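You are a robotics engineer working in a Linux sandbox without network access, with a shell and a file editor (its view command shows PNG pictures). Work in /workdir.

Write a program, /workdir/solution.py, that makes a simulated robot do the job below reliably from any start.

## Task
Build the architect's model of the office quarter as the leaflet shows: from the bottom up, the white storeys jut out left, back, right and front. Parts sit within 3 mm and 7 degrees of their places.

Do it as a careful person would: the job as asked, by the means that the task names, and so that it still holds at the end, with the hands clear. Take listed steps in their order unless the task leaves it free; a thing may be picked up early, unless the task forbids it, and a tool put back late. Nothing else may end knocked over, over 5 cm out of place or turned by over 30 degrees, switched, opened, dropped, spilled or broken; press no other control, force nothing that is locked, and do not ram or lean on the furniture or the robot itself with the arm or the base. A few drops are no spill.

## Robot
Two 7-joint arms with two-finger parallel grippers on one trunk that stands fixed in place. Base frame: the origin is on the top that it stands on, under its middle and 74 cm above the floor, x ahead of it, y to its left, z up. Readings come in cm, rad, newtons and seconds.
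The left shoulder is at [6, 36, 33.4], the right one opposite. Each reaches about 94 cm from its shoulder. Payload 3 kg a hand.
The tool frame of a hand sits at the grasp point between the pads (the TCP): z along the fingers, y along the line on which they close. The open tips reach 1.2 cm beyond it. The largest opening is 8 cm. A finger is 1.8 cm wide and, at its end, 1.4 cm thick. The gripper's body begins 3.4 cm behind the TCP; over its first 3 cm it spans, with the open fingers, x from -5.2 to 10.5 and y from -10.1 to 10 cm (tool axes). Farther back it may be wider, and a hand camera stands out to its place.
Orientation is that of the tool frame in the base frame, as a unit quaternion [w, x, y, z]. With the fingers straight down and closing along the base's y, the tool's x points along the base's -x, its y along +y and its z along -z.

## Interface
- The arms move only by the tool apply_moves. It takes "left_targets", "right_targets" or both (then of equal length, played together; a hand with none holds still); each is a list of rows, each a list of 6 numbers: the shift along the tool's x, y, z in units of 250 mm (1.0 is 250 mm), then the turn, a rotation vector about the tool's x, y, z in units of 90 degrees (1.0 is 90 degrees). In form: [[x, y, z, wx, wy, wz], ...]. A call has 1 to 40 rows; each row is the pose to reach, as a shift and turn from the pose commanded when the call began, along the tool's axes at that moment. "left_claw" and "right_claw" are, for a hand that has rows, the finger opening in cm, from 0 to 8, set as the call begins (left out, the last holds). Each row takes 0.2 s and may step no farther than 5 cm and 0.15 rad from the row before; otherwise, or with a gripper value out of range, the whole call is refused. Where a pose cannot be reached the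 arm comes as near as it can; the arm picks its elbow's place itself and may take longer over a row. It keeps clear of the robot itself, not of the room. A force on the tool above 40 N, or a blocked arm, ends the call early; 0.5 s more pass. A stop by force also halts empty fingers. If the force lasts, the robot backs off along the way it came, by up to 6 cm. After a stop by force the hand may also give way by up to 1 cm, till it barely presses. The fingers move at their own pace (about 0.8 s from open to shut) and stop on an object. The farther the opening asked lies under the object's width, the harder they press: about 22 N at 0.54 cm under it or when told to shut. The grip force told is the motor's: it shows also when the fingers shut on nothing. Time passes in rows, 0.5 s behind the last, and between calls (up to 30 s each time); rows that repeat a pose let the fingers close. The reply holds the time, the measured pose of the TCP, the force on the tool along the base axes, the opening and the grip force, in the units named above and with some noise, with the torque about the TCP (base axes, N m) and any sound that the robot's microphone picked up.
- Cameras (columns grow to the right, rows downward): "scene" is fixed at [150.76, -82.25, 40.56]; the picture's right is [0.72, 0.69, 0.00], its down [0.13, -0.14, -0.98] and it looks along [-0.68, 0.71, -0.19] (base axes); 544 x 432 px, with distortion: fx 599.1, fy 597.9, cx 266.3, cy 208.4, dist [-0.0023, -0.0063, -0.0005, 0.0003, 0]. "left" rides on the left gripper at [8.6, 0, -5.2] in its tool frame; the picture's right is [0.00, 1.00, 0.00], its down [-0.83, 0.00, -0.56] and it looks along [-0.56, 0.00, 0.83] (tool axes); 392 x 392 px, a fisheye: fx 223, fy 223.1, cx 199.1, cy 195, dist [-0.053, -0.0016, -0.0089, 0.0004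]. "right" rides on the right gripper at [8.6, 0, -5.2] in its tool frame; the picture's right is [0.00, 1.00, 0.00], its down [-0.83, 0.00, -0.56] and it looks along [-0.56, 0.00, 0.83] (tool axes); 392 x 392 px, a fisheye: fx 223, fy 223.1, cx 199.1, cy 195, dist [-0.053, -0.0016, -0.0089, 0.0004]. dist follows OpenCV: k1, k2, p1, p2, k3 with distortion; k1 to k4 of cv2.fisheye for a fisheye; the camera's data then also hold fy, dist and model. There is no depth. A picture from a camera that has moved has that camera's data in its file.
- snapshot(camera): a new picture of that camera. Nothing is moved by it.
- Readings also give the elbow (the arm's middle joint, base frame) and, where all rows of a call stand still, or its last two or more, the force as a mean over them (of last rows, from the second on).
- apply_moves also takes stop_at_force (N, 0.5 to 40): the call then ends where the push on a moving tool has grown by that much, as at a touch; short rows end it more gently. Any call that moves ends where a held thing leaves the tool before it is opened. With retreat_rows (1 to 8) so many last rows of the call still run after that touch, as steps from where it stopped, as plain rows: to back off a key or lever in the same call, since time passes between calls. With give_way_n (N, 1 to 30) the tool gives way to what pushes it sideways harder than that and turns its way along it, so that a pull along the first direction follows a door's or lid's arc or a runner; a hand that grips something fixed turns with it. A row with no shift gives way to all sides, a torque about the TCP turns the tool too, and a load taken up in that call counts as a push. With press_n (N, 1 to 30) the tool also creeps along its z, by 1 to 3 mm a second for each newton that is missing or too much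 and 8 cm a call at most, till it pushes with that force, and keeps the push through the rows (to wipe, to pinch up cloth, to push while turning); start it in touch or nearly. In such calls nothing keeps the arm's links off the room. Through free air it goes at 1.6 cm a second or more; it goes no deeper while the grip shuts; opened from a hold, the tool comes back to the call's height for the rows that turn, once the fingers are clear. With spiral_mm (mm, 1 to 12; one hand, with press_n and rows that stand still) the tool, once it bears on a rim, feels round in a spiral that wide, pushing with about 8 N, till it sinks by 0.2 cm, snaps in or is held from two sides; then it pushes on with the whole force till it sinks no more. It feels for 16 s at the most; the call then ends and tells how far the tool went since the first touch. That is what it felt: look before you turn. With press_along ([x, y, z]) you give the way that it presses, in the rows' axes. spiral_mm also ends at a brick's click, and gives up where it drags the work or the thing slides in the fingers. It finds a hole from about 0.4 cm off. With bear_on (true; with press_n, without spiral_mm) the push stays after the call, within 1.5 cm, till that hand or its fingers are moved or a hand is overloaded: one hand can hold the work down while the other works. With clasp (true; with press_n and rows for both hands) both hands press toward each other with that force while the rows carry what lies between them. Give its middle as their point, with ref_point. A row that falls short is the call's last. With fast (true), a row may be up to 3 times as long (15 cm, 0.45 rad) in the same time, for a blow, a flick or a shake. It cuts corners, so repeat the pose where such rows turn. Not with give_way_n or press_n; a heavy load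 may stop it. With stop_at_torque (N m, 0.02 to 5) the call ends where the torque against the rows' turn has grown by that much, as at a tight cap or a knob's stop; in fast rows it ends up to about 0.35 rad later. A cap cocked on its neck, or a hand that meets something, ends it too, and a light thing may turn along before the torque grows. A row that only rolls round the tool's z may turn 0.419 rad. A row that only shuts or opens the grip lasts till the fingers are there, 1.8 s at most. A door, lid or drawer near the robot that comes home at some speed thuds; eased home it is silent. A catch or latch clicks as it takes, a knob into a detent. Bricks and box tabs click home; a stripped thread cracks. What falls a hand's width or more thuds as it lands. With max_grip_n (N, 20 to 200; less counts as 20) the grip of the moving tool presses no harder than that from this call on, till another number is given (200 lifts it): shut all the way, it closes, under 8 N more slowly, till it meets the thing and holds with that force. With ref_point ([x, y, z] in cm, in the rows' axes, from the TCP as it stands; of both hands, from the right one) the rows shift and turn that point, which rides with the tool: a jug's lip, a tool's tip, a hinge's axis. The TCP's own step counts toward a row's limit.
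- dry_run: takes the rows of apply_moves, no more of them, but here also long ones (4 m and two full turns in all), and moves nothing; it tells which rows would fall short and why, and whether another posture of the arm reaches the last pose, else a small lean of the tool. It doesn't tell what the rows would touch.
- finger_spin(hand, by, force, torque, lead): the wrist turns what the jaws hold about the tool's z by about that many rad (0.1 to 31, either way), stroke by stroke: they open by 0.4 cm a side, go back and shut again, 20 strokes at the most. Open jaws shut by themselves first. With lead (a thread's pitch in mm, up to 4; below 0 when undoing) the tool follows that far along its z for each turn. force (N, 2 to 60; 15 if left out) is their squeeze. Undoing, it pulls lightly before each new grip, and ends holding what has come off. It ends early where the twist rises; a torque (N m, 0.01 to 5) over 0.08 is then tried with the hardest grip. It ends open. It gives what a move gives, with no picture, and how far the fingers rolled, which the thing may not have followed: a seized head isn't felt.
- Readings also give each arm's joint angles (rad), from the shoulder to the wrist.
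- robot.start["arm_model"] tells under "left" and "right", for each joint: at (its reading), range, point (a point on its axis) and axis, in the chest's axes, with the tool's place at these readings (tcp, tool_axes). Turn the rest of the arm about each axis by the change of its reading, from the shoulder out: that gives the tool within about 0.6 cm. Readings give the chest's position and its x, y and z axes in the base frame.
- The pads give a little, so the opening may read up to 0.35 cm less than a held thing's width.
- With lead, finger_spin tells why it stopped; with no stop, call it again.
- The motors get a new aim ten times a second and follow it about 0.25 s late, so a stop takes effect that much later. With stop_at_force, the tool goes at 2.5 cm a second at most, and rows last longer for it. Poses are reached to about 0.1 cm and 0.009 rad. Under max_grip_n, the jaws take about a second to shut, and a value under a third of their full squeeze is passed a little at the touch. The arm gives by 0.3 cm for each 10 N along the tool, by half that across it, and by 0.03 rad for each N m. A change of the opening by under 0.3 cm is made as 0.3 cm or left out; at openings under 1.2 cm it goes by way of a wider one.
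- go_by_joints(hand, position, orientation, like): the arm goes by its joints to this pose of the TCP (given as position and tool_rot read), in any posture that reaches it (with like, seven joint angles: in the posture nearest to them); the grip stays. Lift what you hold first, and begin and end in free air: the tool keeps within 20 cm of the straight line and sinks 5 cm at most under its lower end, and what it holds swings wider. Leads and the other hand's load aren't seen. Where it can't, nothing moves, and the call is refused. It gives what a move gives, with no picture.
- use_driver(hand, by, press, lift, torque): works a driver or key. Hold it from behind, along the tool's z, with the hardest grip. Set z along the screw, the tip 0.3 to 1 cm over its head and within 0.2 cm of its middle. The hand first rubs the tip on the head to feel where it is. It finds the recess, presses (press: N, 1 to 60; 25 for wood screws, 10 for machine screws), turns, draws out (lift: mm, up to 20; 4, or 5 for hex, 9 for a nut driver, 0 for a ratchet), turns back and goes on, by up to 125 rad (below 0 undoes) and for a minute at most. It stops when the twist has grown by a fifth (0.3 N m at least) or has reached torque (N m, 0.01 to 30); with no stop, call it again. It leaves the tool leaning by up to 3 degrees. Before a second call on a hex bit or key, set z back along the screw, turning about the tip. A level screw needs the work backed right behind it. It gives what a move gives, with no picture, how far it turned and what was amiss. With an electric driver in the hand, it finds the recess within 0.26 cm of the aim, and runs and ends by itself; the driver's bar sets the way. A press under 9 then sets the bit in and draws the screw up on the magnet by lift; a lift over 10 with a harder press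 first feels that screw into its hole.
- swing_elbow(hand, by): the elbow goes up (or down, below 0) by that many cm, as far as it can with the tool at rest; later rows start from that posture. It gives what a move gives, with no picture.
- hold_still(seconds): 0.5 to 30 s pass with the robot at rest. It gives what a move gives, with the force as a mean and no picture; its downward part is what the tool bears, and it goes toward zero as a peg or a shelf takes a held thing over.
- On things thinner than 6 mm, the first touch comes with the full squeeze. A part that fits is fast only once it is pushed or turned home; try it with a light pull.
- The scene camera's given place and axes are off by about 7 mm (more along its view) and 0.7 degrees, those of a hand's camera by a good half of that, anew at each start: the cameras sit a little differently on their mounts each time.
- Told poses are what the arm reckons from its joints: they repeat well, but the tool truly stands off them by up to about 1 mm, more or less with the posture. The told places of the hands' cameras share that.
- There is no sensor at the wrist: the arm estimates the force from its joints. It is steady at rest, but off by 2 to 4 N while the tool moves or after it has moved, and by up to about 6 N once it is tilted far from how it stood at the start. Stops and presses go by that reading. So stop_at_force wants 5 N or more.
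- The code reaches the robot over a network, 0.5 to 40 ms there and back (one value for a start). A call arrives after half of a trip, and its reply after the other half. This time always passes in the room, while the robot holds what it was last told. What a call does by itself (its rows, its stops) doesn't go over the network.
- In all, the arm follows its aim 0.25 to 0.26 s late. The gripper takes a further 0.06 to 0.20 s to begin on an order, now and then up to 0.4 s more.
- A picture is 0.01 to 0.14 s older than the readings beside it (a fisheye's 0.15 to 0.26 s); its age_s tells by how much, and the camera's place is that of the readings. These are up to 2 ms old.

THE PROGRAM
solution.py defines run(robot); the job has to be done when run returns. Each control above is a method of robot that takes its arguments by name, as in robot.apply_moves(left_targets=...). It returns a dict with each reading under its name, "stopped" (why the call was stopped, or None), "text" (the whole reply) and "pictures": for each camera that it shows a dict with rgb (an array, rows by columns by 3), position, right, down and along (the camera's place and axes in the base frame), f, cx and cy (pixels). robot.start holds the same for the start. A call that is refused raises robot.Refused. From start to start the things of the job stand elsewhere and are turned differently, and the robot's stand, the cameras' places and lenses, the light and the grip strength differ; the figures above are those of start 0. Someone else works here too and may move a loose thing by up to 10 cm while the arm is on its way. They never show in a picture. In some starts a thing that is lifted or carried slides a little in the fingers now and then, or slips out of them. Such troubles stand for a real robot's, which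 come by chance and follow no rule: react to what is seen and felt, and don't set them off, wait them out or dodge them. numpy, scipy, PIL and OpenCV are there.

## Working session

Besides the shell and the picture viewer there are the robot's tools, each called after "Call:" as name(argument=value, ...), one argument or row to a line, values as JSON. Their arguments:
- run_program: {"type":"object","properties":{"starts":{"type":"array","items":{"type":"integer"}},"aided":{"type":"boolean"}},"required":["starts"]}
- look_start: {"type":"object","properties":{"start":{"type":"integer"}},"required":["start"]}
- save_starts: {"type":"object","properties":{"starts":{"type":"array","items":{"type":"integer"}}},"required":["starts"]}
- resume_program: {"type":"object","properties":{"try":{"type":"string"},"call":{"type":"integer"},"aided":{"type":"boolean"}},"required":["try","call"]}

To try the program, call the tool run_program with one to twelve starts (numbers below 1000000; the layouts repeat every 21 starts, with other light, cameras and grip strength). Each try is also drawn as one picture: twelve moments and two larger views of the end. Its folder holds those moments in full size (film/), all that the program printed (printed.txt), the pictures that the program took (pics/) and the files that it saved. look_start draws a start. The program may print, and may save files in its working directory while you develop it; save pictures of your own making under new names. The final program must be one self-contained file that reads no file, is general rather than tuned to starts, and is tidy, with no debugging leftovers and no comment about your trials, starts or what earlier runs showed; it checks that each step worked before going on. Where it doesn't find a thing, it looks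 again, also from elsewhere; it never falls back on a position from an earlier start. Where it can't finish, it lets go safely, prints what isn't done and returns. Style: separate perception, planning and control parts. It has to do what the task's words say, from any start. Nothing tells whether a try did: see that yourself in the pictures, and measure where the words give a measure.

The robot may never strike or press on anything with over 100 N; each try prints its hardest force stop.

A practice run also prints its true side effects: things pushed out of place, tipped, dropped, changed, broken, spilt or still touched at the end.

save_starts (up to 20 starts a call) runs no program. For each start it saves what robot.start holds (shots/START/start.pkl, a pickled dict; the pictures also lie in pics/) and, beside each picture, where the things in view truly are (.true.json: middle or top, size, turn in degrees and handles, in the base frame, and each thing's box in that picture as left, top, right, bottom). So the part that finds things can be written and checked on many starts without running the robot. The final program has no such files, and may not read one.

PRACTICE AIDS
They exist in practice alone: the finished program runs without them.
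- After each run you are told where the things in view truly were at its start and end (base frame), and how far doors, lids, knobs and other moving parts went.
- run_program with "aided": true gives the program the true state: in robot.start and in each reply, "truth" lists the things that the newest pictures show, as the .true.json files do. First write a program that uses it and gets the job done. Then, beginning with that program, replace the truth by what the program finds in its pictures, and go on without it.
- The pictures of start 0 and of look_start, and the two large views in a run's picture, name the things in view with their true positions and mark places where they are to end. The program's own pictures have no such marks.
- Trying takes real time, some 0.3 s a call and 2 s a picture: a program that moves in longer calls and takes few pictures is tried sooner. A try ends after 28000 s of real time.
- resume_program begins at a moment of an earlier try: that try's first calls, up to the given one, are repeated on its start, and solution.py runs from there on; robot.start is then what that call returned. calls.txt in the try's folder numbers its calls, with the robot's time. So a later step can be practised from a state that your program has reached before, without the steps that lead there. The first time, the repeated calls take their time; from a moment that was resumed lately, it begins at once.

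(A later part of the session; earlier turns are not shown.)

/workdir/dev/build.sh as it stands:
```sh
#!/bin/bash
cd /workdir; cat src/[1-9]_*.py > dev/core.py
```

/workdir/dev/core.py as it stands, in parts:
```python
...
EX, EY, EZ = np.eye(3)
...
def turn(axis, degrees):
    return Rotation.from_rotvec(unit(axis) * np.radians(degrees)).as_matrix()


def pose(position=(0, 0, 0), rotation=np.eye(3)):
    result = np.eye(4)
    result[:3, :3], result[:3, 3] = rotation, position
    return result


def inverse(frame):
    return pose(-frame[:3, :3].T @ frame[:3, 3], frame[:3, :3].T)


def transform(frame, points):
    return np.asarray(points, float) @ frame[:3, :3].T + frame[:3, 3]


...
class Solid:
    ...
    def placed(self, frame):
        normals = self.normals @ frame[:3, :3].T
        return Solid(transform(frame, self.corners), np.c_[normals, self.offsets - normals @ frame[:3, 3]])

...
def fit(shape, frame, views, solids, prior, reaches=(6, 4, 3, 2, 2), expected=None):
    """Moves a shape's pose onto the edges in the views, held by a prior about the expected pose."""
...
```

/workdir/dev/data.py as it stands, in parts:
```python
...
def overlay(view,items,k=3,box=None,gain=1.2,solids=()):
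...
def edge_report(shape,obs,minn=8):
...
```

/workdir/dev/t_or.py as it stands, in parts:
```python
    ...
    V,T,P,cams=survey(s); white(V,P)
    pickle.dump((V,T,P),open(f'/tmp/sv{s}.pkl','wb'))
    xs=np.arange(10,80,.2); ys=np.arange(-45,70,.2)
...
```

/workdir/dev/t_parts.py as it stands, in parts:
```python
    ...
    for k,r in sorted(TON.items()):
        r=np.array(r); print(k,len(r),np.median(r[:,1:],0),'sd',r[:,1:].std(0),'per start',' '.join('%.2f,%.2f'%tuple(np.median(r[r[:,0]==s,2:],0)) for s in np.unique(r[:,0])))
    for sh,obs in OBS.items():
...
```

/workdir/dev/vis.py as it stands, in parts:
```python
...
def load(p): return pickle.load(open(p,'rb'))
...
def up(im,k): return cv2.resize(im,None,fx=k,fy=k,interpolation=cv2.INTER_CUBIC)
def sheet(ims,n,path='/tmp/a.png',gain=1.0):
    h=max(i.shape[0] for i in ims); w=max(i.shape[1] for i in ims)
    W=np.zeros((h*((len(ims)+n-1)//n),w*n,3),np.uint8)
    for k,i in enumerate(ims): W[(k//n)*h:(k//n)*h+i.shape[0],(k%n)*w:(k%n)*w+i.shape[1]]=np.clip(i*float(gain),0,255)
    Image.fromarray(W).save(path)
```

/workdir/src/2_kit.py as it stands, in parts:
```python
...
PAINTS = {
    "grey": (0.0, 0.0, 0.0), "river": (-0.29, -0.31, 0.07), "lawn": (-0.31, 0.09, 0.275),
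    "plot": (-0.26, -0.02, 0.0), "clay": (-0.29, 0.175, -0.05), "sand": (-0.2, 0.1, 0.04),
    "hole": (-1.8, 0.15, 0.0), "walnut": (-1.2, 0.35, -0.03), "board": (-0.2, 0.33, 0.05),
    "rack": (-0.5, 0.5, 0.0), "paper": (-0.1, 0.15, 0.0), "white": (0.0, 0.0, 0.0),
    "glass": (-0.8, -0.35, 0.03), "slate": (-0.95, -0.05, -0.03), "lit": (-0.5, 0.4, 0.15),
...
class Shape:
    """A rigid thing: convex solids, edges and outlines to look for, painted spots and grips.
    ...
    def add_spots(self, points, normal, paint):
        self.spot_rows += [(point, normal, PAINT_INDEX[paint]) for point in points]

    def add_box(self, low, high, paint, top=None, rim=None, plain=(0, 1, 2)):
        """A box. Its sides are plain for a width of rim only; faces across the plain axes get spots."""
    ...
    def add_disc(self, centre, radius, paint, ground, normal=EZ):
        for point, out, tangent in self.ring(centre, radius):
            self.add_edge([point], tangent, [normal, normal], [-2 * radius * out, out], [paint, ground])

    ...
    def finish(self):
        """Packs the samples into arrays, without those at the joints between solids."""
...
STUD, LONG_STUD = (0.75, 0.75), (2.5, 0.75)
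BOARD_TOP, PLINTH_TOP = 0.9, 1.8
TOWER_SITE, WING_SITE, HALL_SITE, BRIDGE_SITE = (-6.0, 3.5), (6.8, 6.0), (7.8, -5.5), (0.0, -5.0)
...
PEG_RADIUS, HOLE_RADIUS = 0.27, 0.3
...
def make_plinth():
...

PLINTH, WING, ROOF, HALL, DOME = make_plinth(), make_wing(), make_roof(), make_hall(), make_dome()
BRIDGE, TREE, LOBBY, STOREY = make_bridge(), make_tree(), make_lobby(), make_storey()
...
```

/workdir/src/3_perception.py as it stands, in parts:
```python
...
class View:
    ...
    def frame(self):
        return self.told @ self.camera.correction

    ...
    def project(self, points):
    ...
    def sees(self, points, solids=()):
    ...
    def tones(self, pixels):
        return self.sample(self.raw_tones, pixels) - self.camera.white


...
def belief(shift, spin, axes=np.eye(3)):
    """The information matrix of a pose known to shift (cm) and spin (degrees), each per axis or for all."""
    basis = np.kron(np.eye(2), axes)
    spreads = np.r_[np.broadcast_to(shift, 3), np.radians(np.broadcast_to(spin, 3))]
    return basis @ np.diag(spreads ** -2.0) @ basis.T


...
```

View /tmp/a.png

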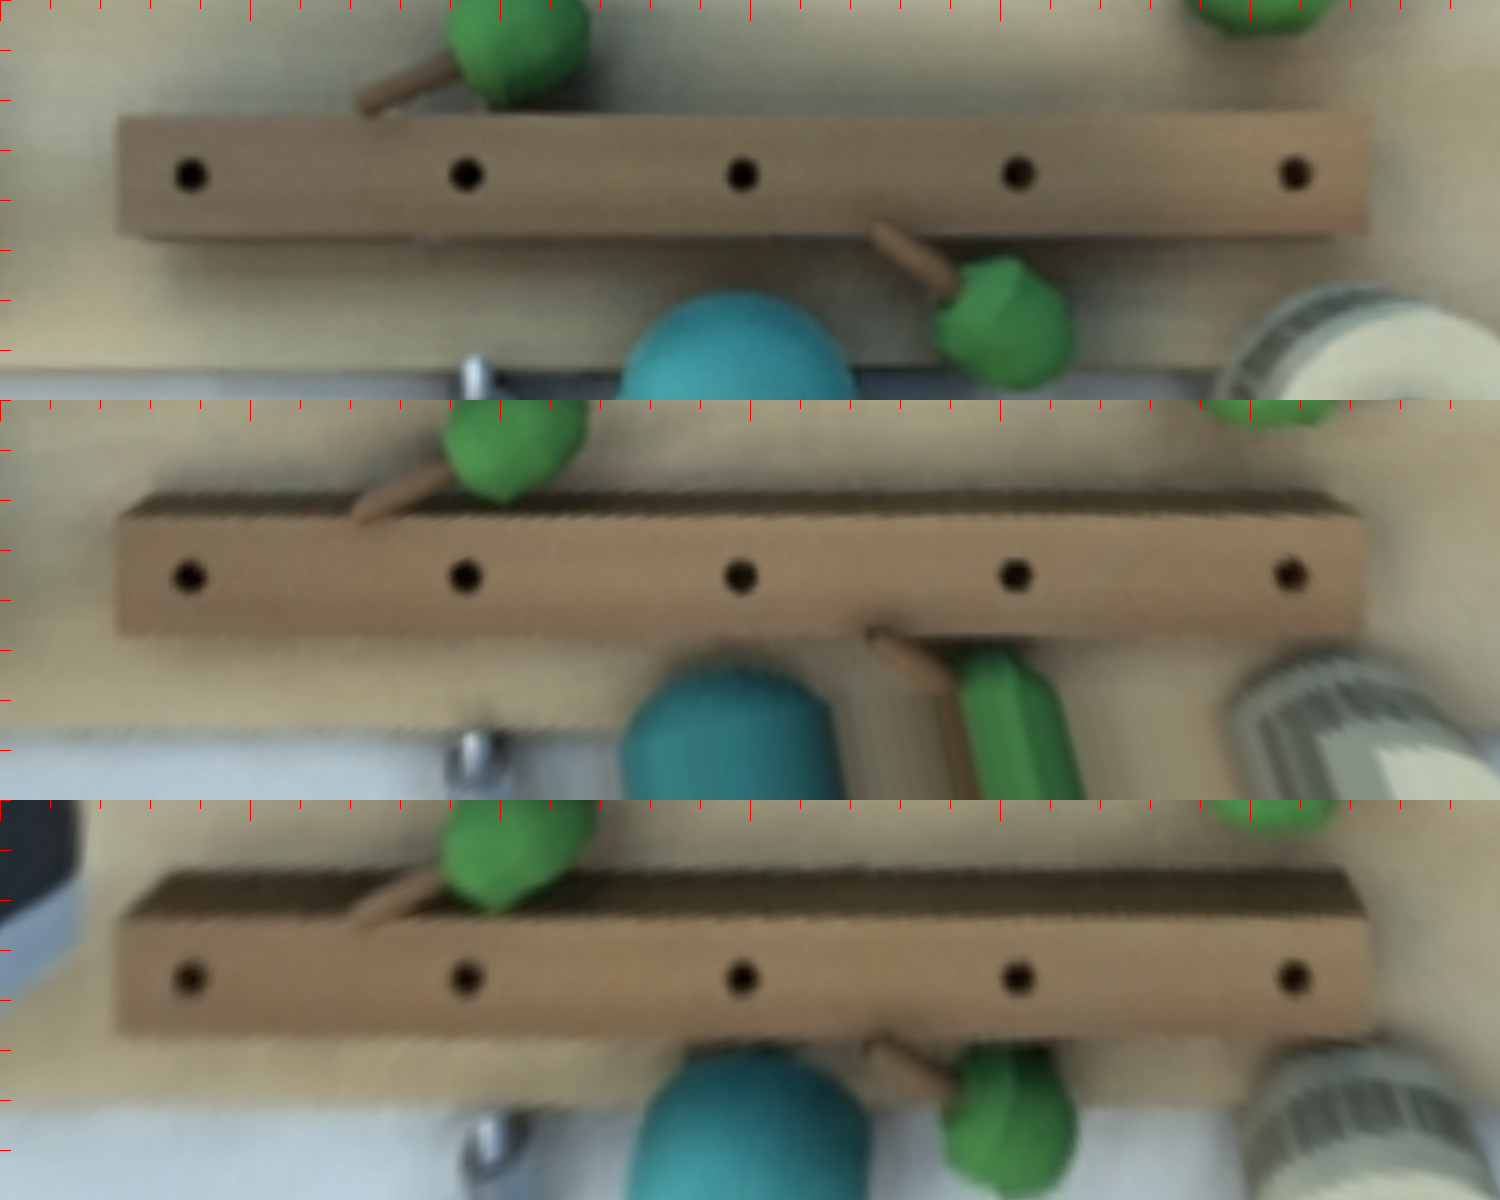

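```bash
cd /workdir; python - <<'E'
s=open('src/2_kit.py').read()
s=s.replace('''PLINTH, WING, ROOF, HALL, DOME = make_plinth()''','''def make_board():
    """The board that the kit lies on, with the rack for the trees and the spire."""
    shape = Shape("board", 1, 1.2)
    shape.add_box((-36.55, -16, 0), (36.55, 16, BOARD_TOP), "board", plain=(2,))
    shape.spacing = 0.6
    shape.add_box((-12.05, -13.2, BOARD_TOP), (12.95, -10.8, RACK_TOP), "rack", plain=(2,))
    for index in range(5):
        shape.add_disc((5.5 * index - 10.55, -12, RACK_TOP), HOLE_RADIUS, "hole", "rack")
    return shape.finish()


def make_leaflet():
    """The leaflet on its stand, with its origin in the middle of its lower edge and z up its page."""
    shape = Shape("leaflet", 1, 1.2)
    shape.add_box((-21, 0, 0), (21, 0.4, 29.7), "paper", plain=())
    shape.add_spots([(x, 0, z) for x in np.linspace(-20, 20, 9) for z in (0.6, 1.2)], -EY, "paper")
    shape.add_spots([(x, 0, z) for x in (-20.3, 20.3) for z in np.linspace(3, 24, 8)], -EY, "paper")
    return shape.finish()


BOARD, LEAFLET = make_board(), make_leaflet()
PLINTH, WING, ROOF, HALL, DOME = make_plinth()''').replace("BOARD_TOP, PLINTH_TOP = 0.9, 1.8","BOARD_TOP, RACK_TOP, PLINTH_TOP = 0.9, 2.4, 1.8")
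open('src/2_kit.py','w').write(s)
E
dev/build.sh; cd dev; cat > t_m.py <<'E'
from data import *
obs=[];obl=[];ims=[];TON={}
B0={0:(53.5,12.35,90),7:(53.5,12.35,90),8:(48.6,18,90),10:(53.5,13,90),15:(54.7,10.5,93),16:(52.8,15,90)}
L0={0:(33.5,20.7,94.4),7:(29.3,8,91),8:(29.8,7.2,89.5),10:(29,8,86.5),15:(30,8.4,92),16:(30.2,6.5,81)}
for s in (0,7,8,10,15,16):
    V,T,P=pickle.load(open(f'/tmp/sv{s}.pkl','rb'))
    b=B0[s]; sol=[x.placed(P) for x in PLINTH.solids]
    r=fit(BOARD,pose((b[0],b[1],0),turn(EZ,b[2])),V[8:10],sol,belief((2,2,.01),(.01,.01,5)),(9,6,4,3,2))
    r=fit(BOARD,r.frame,V,sol,belief((2,2,.01),(.01,.01,5)),(4,3,2))
    obs+=[(r.frame,v,sol) for v in V]
    print(s,r.frame[:3,3],'%.2f %.2f'%(r.edges,r.colour),transform(inverse(r.frame),P[:3,3]))
    l=L0[s]; lv=[v for v in V if v.sees(np.array([[l[0],l[1],0.]]))[0]]
    q=fit(LEAFLET,pose((l[0],l[1],0),turn(EZ,l[2])@turn(EX,-25)),V[8:10],[],belief(2,(3,3,5)),(9,6,4,3,2))
    q=fit(LEAFLET,q.frame,lv,[],belief(2,(3,3,5)),(5,4,3,2))
    obl+=[(q.frame,v,[]) for v in lv]
    print('   leaflet',q.frame[:3,3],Rotation.from_matrix(q.frame[:3,:3]).as_euler('ZXY',degrees=True),'%.2f %.2f'%(q.edges,q.colour))
    ims.append(overlay(V[9],[(BOARD,r.frame),(LEAFLET,q.frame)],k=2)[:560])
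    tab=transform(r.frame,[(x,y,0) for x in(-44,-40,40,44) for y in(-12,0,12,20)])
    for v in V:
        for sh,fr in((BOARD,r.frame),(LEAFLET,q.frame)):
            p=transform(fr,sh.spot_points); ok=v.sees(p,sol)&(sh.spot_normals[:,2]>-.5); t=v.tones(v.project(p)[None])[0]
            for k,tt in zip(sh.spot_paints[ok],t[ok]): TON.setdefault(list(PAINTS)[k],[]).append(np.r_[s,tt])
        for tt in v.tones(v.project(tab)[None])[0][v.sees(tab)]: TON.setdefault('table',[]).append(np.r_[s,tt])
for k,r in sorted(TON.items()):
    r=np.array(r); print(k,len(r),np.median(r[:,1:],0),'mad',1.5*np.median(abs(r[:,1:]-np.median(r[:,1:],0)),0),'per start',' '.join('%.2f,%.2f'%tuple(np.median(r[r[:,0]==s,2:],0)) for s in np.unique(r[:,0])))
edge_report(BOARD,obs,60); edge_report(LEAFLET,obl,40)
vis.sheet(ims[:4],2)
E
python t_m.py
```

```text
0 [53.545 12.289  0.007] 0.38 0.57 [0.461 4.523 0.906]
   leaflet [33.781 20.893  0.569] [ 94.632 -29.711   0.133] 0.60 0.85
7 [53.52  12.362  0.005] 0.39 0.64 [0.468 4.514 0.91 ]
   leaflet [29.535  7.455  0.728] [ 91.304 -30.339   0.097] 0.69 0.80
8 [48.61  18.12  -0.006] 0.40 0.62 [0.473 4.528 0.878]
   leaflet [29.904  6.489  0.688] [ 88.619 -29.644   0.298] 0.60 0.79
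10 [53.598 12.434 -0.002] 0.38 0.55 [-3.244  6.012  0.88 ]
   leaflet [28.899  7.677  0.685] [ 86.742 -29.484   0.355] 0.69 0.79
15 [55.602 10.741  0.   ] 0.10 0.46 [-1.321  4.211  0.904]
   leaflet [30.135  8.145  0.6  ] [ 93.387 -29.806   0.268] 0.69 0.84
16 [52.784 14.98   0.006] 0.39 0.59 [0.475 4.515 0.922]
   leaflet [30.333  5.833  0.751] [ 79.601 -29.741   0.109] 0.62 0.79
board 2430 [-0.419  0.14   0.026] mad [0.292 0.053 0.018] per start 0.13,0.02 0.15,0.03 0.15,0.03 0.14,0.03 0.13,0.02 0.14,0.03
paper 1301 [-0.313  0.068 -0.002] mad [0.178 0.027 0.008] per start 0.09,-0.01 0.06,0.00 0.06,0.00 0.08,0.00 0.09,-0.01 0.06,0.00
rack 1238 [-0.611  0.253  0.017] mad [0.124 0.03  0.013] per start 0.25,0.02 0.25,0.02 0.28,0.01 0.25,0.02 0.17,0.02 0.25,0.02
table 643 [-0.09  -0.03  -0.007] mad [0.156 0.016 0.005] per start -0.02,-0.01 -0.03,-0.01 -0.03,-0.01 -0.04,-0.00 -0.02,-0.01 -0.04,-0.00
  along x at -16.0 0.9 board n 3071 corr [0.073 0.044]
  along x at -13.2 2.4 rack n 2968 corr [-0.003  0.028]
  along x at -12.3 2.4 hole n 432 corr [0.016 0.047]
  along x at -11.7 2.4 hole n 448 corr [0.009 0.016]
  along x at -10.8 2.4 rack n 3534 corr [0.015 0.016]
  along x at 16.0 0.9 board n 2981 corr [-0.051  0.043]
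  along y at -36.55 0.9 board n 911 corr [0.023 0.011]
  along y at -12.05 2.4 rack n 203 corr [-0.001  0.036]
  along y at -10.85 2.4 hole n 87 corr [-0.007  0.03 ]
  along y at -10.25 2.4 hole n 92 corr [0.001 0.034]
  along y at -5.35 2.4 hole n 87 corr [0.001 0.03 ]
  along y at -4.75 2.4 hole n 86 corr [-0.012  0.02 ]
  along y at 0.15 2.4 hole n 92 corr [0.    0.032]
  along y at 0.75 2.4 hole n 94 corr [-0.008  0.015]
  along y at 5.65 2.4 hole n 91 corr [-0.002  0.024]
  along y at 6.25 2.4 hole n 91 corr [0.002 0.025]
  along y at 11.15 2.4 hole n 73 corr [-0.005  0.005]
  along y at 11.75 2.4 hole n 73 corr [0.002 0.04 ]
  along y at 12.95 2.4 rack n 145 corr [0.025 0.022]
  along y at 36.55 0.9 board n 535 corr [-0.025  0.341]
  along z at -12.05 -10.8 rack n 151 corr [-0.023  0.001]
  along z at 12.95 -10.8 rack n 127 corr [0.014 0.023]
  along x at -0.0 0.0 paper n 2063 corr [-0.03   0.019]
  along z at -21.0 0.0 paper n 143 corr [-0.009  0.053]
  along z at 21.0 -0.0 paper n 248 corr [-0.     0.025]
```

View /tmp/a.png

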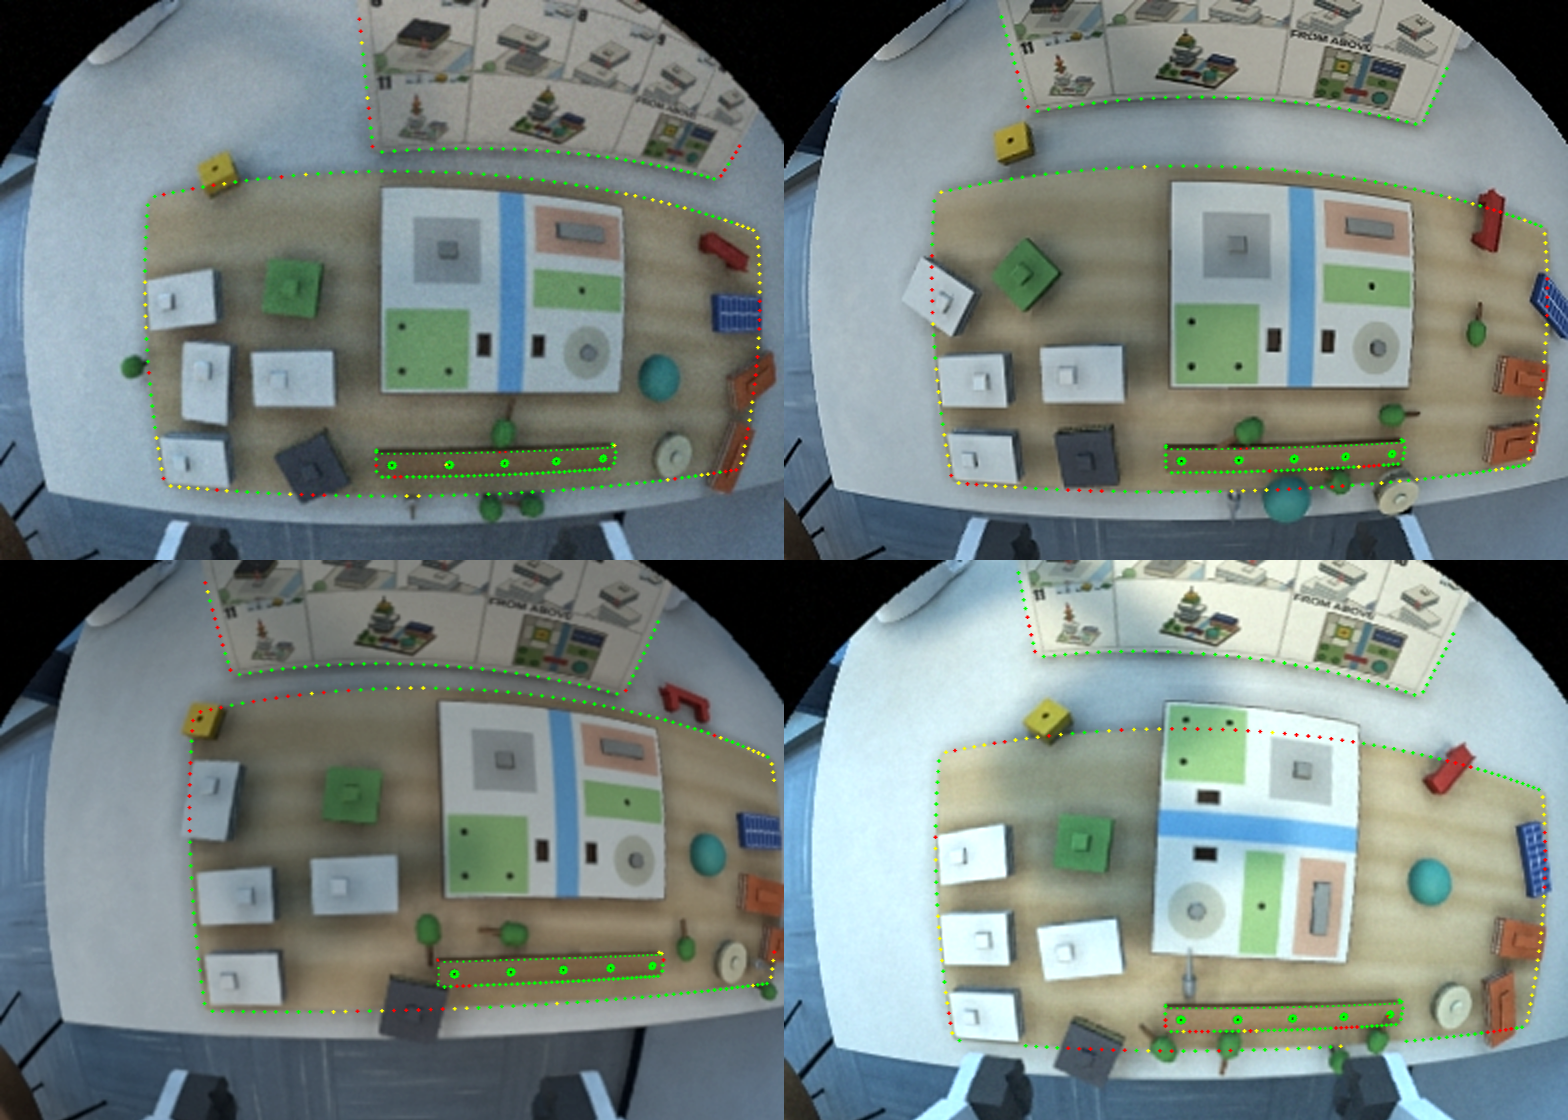

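```bash
cd /workdir/dev; python -c "
import vis,glob,os,numpy as np
ims=[]
for n in ('model tree','spire'):
  for k in ('open','held','0','45','80'):
    d=vis.load('../runs/007_start39/%s_%s.pkl'%(n,k)); p=d['pic']; st=d['state']
    h=(min if k in('open','held') else max)(('left','right'),key=lambda h:np.linalg.norm(p['position']-st[h+'_position']))
    c=vis.project(p,np.array([st[h+'_position']]))[0].astype(int)
    x,y=np.clip(c-[40,70],0,252)
    ims.append(vis.up(p['rgb'][y:y+115,x:x+80],4))
vis.sheet(ims,5,gain=1.5)
"
```

```text
(no output)
```

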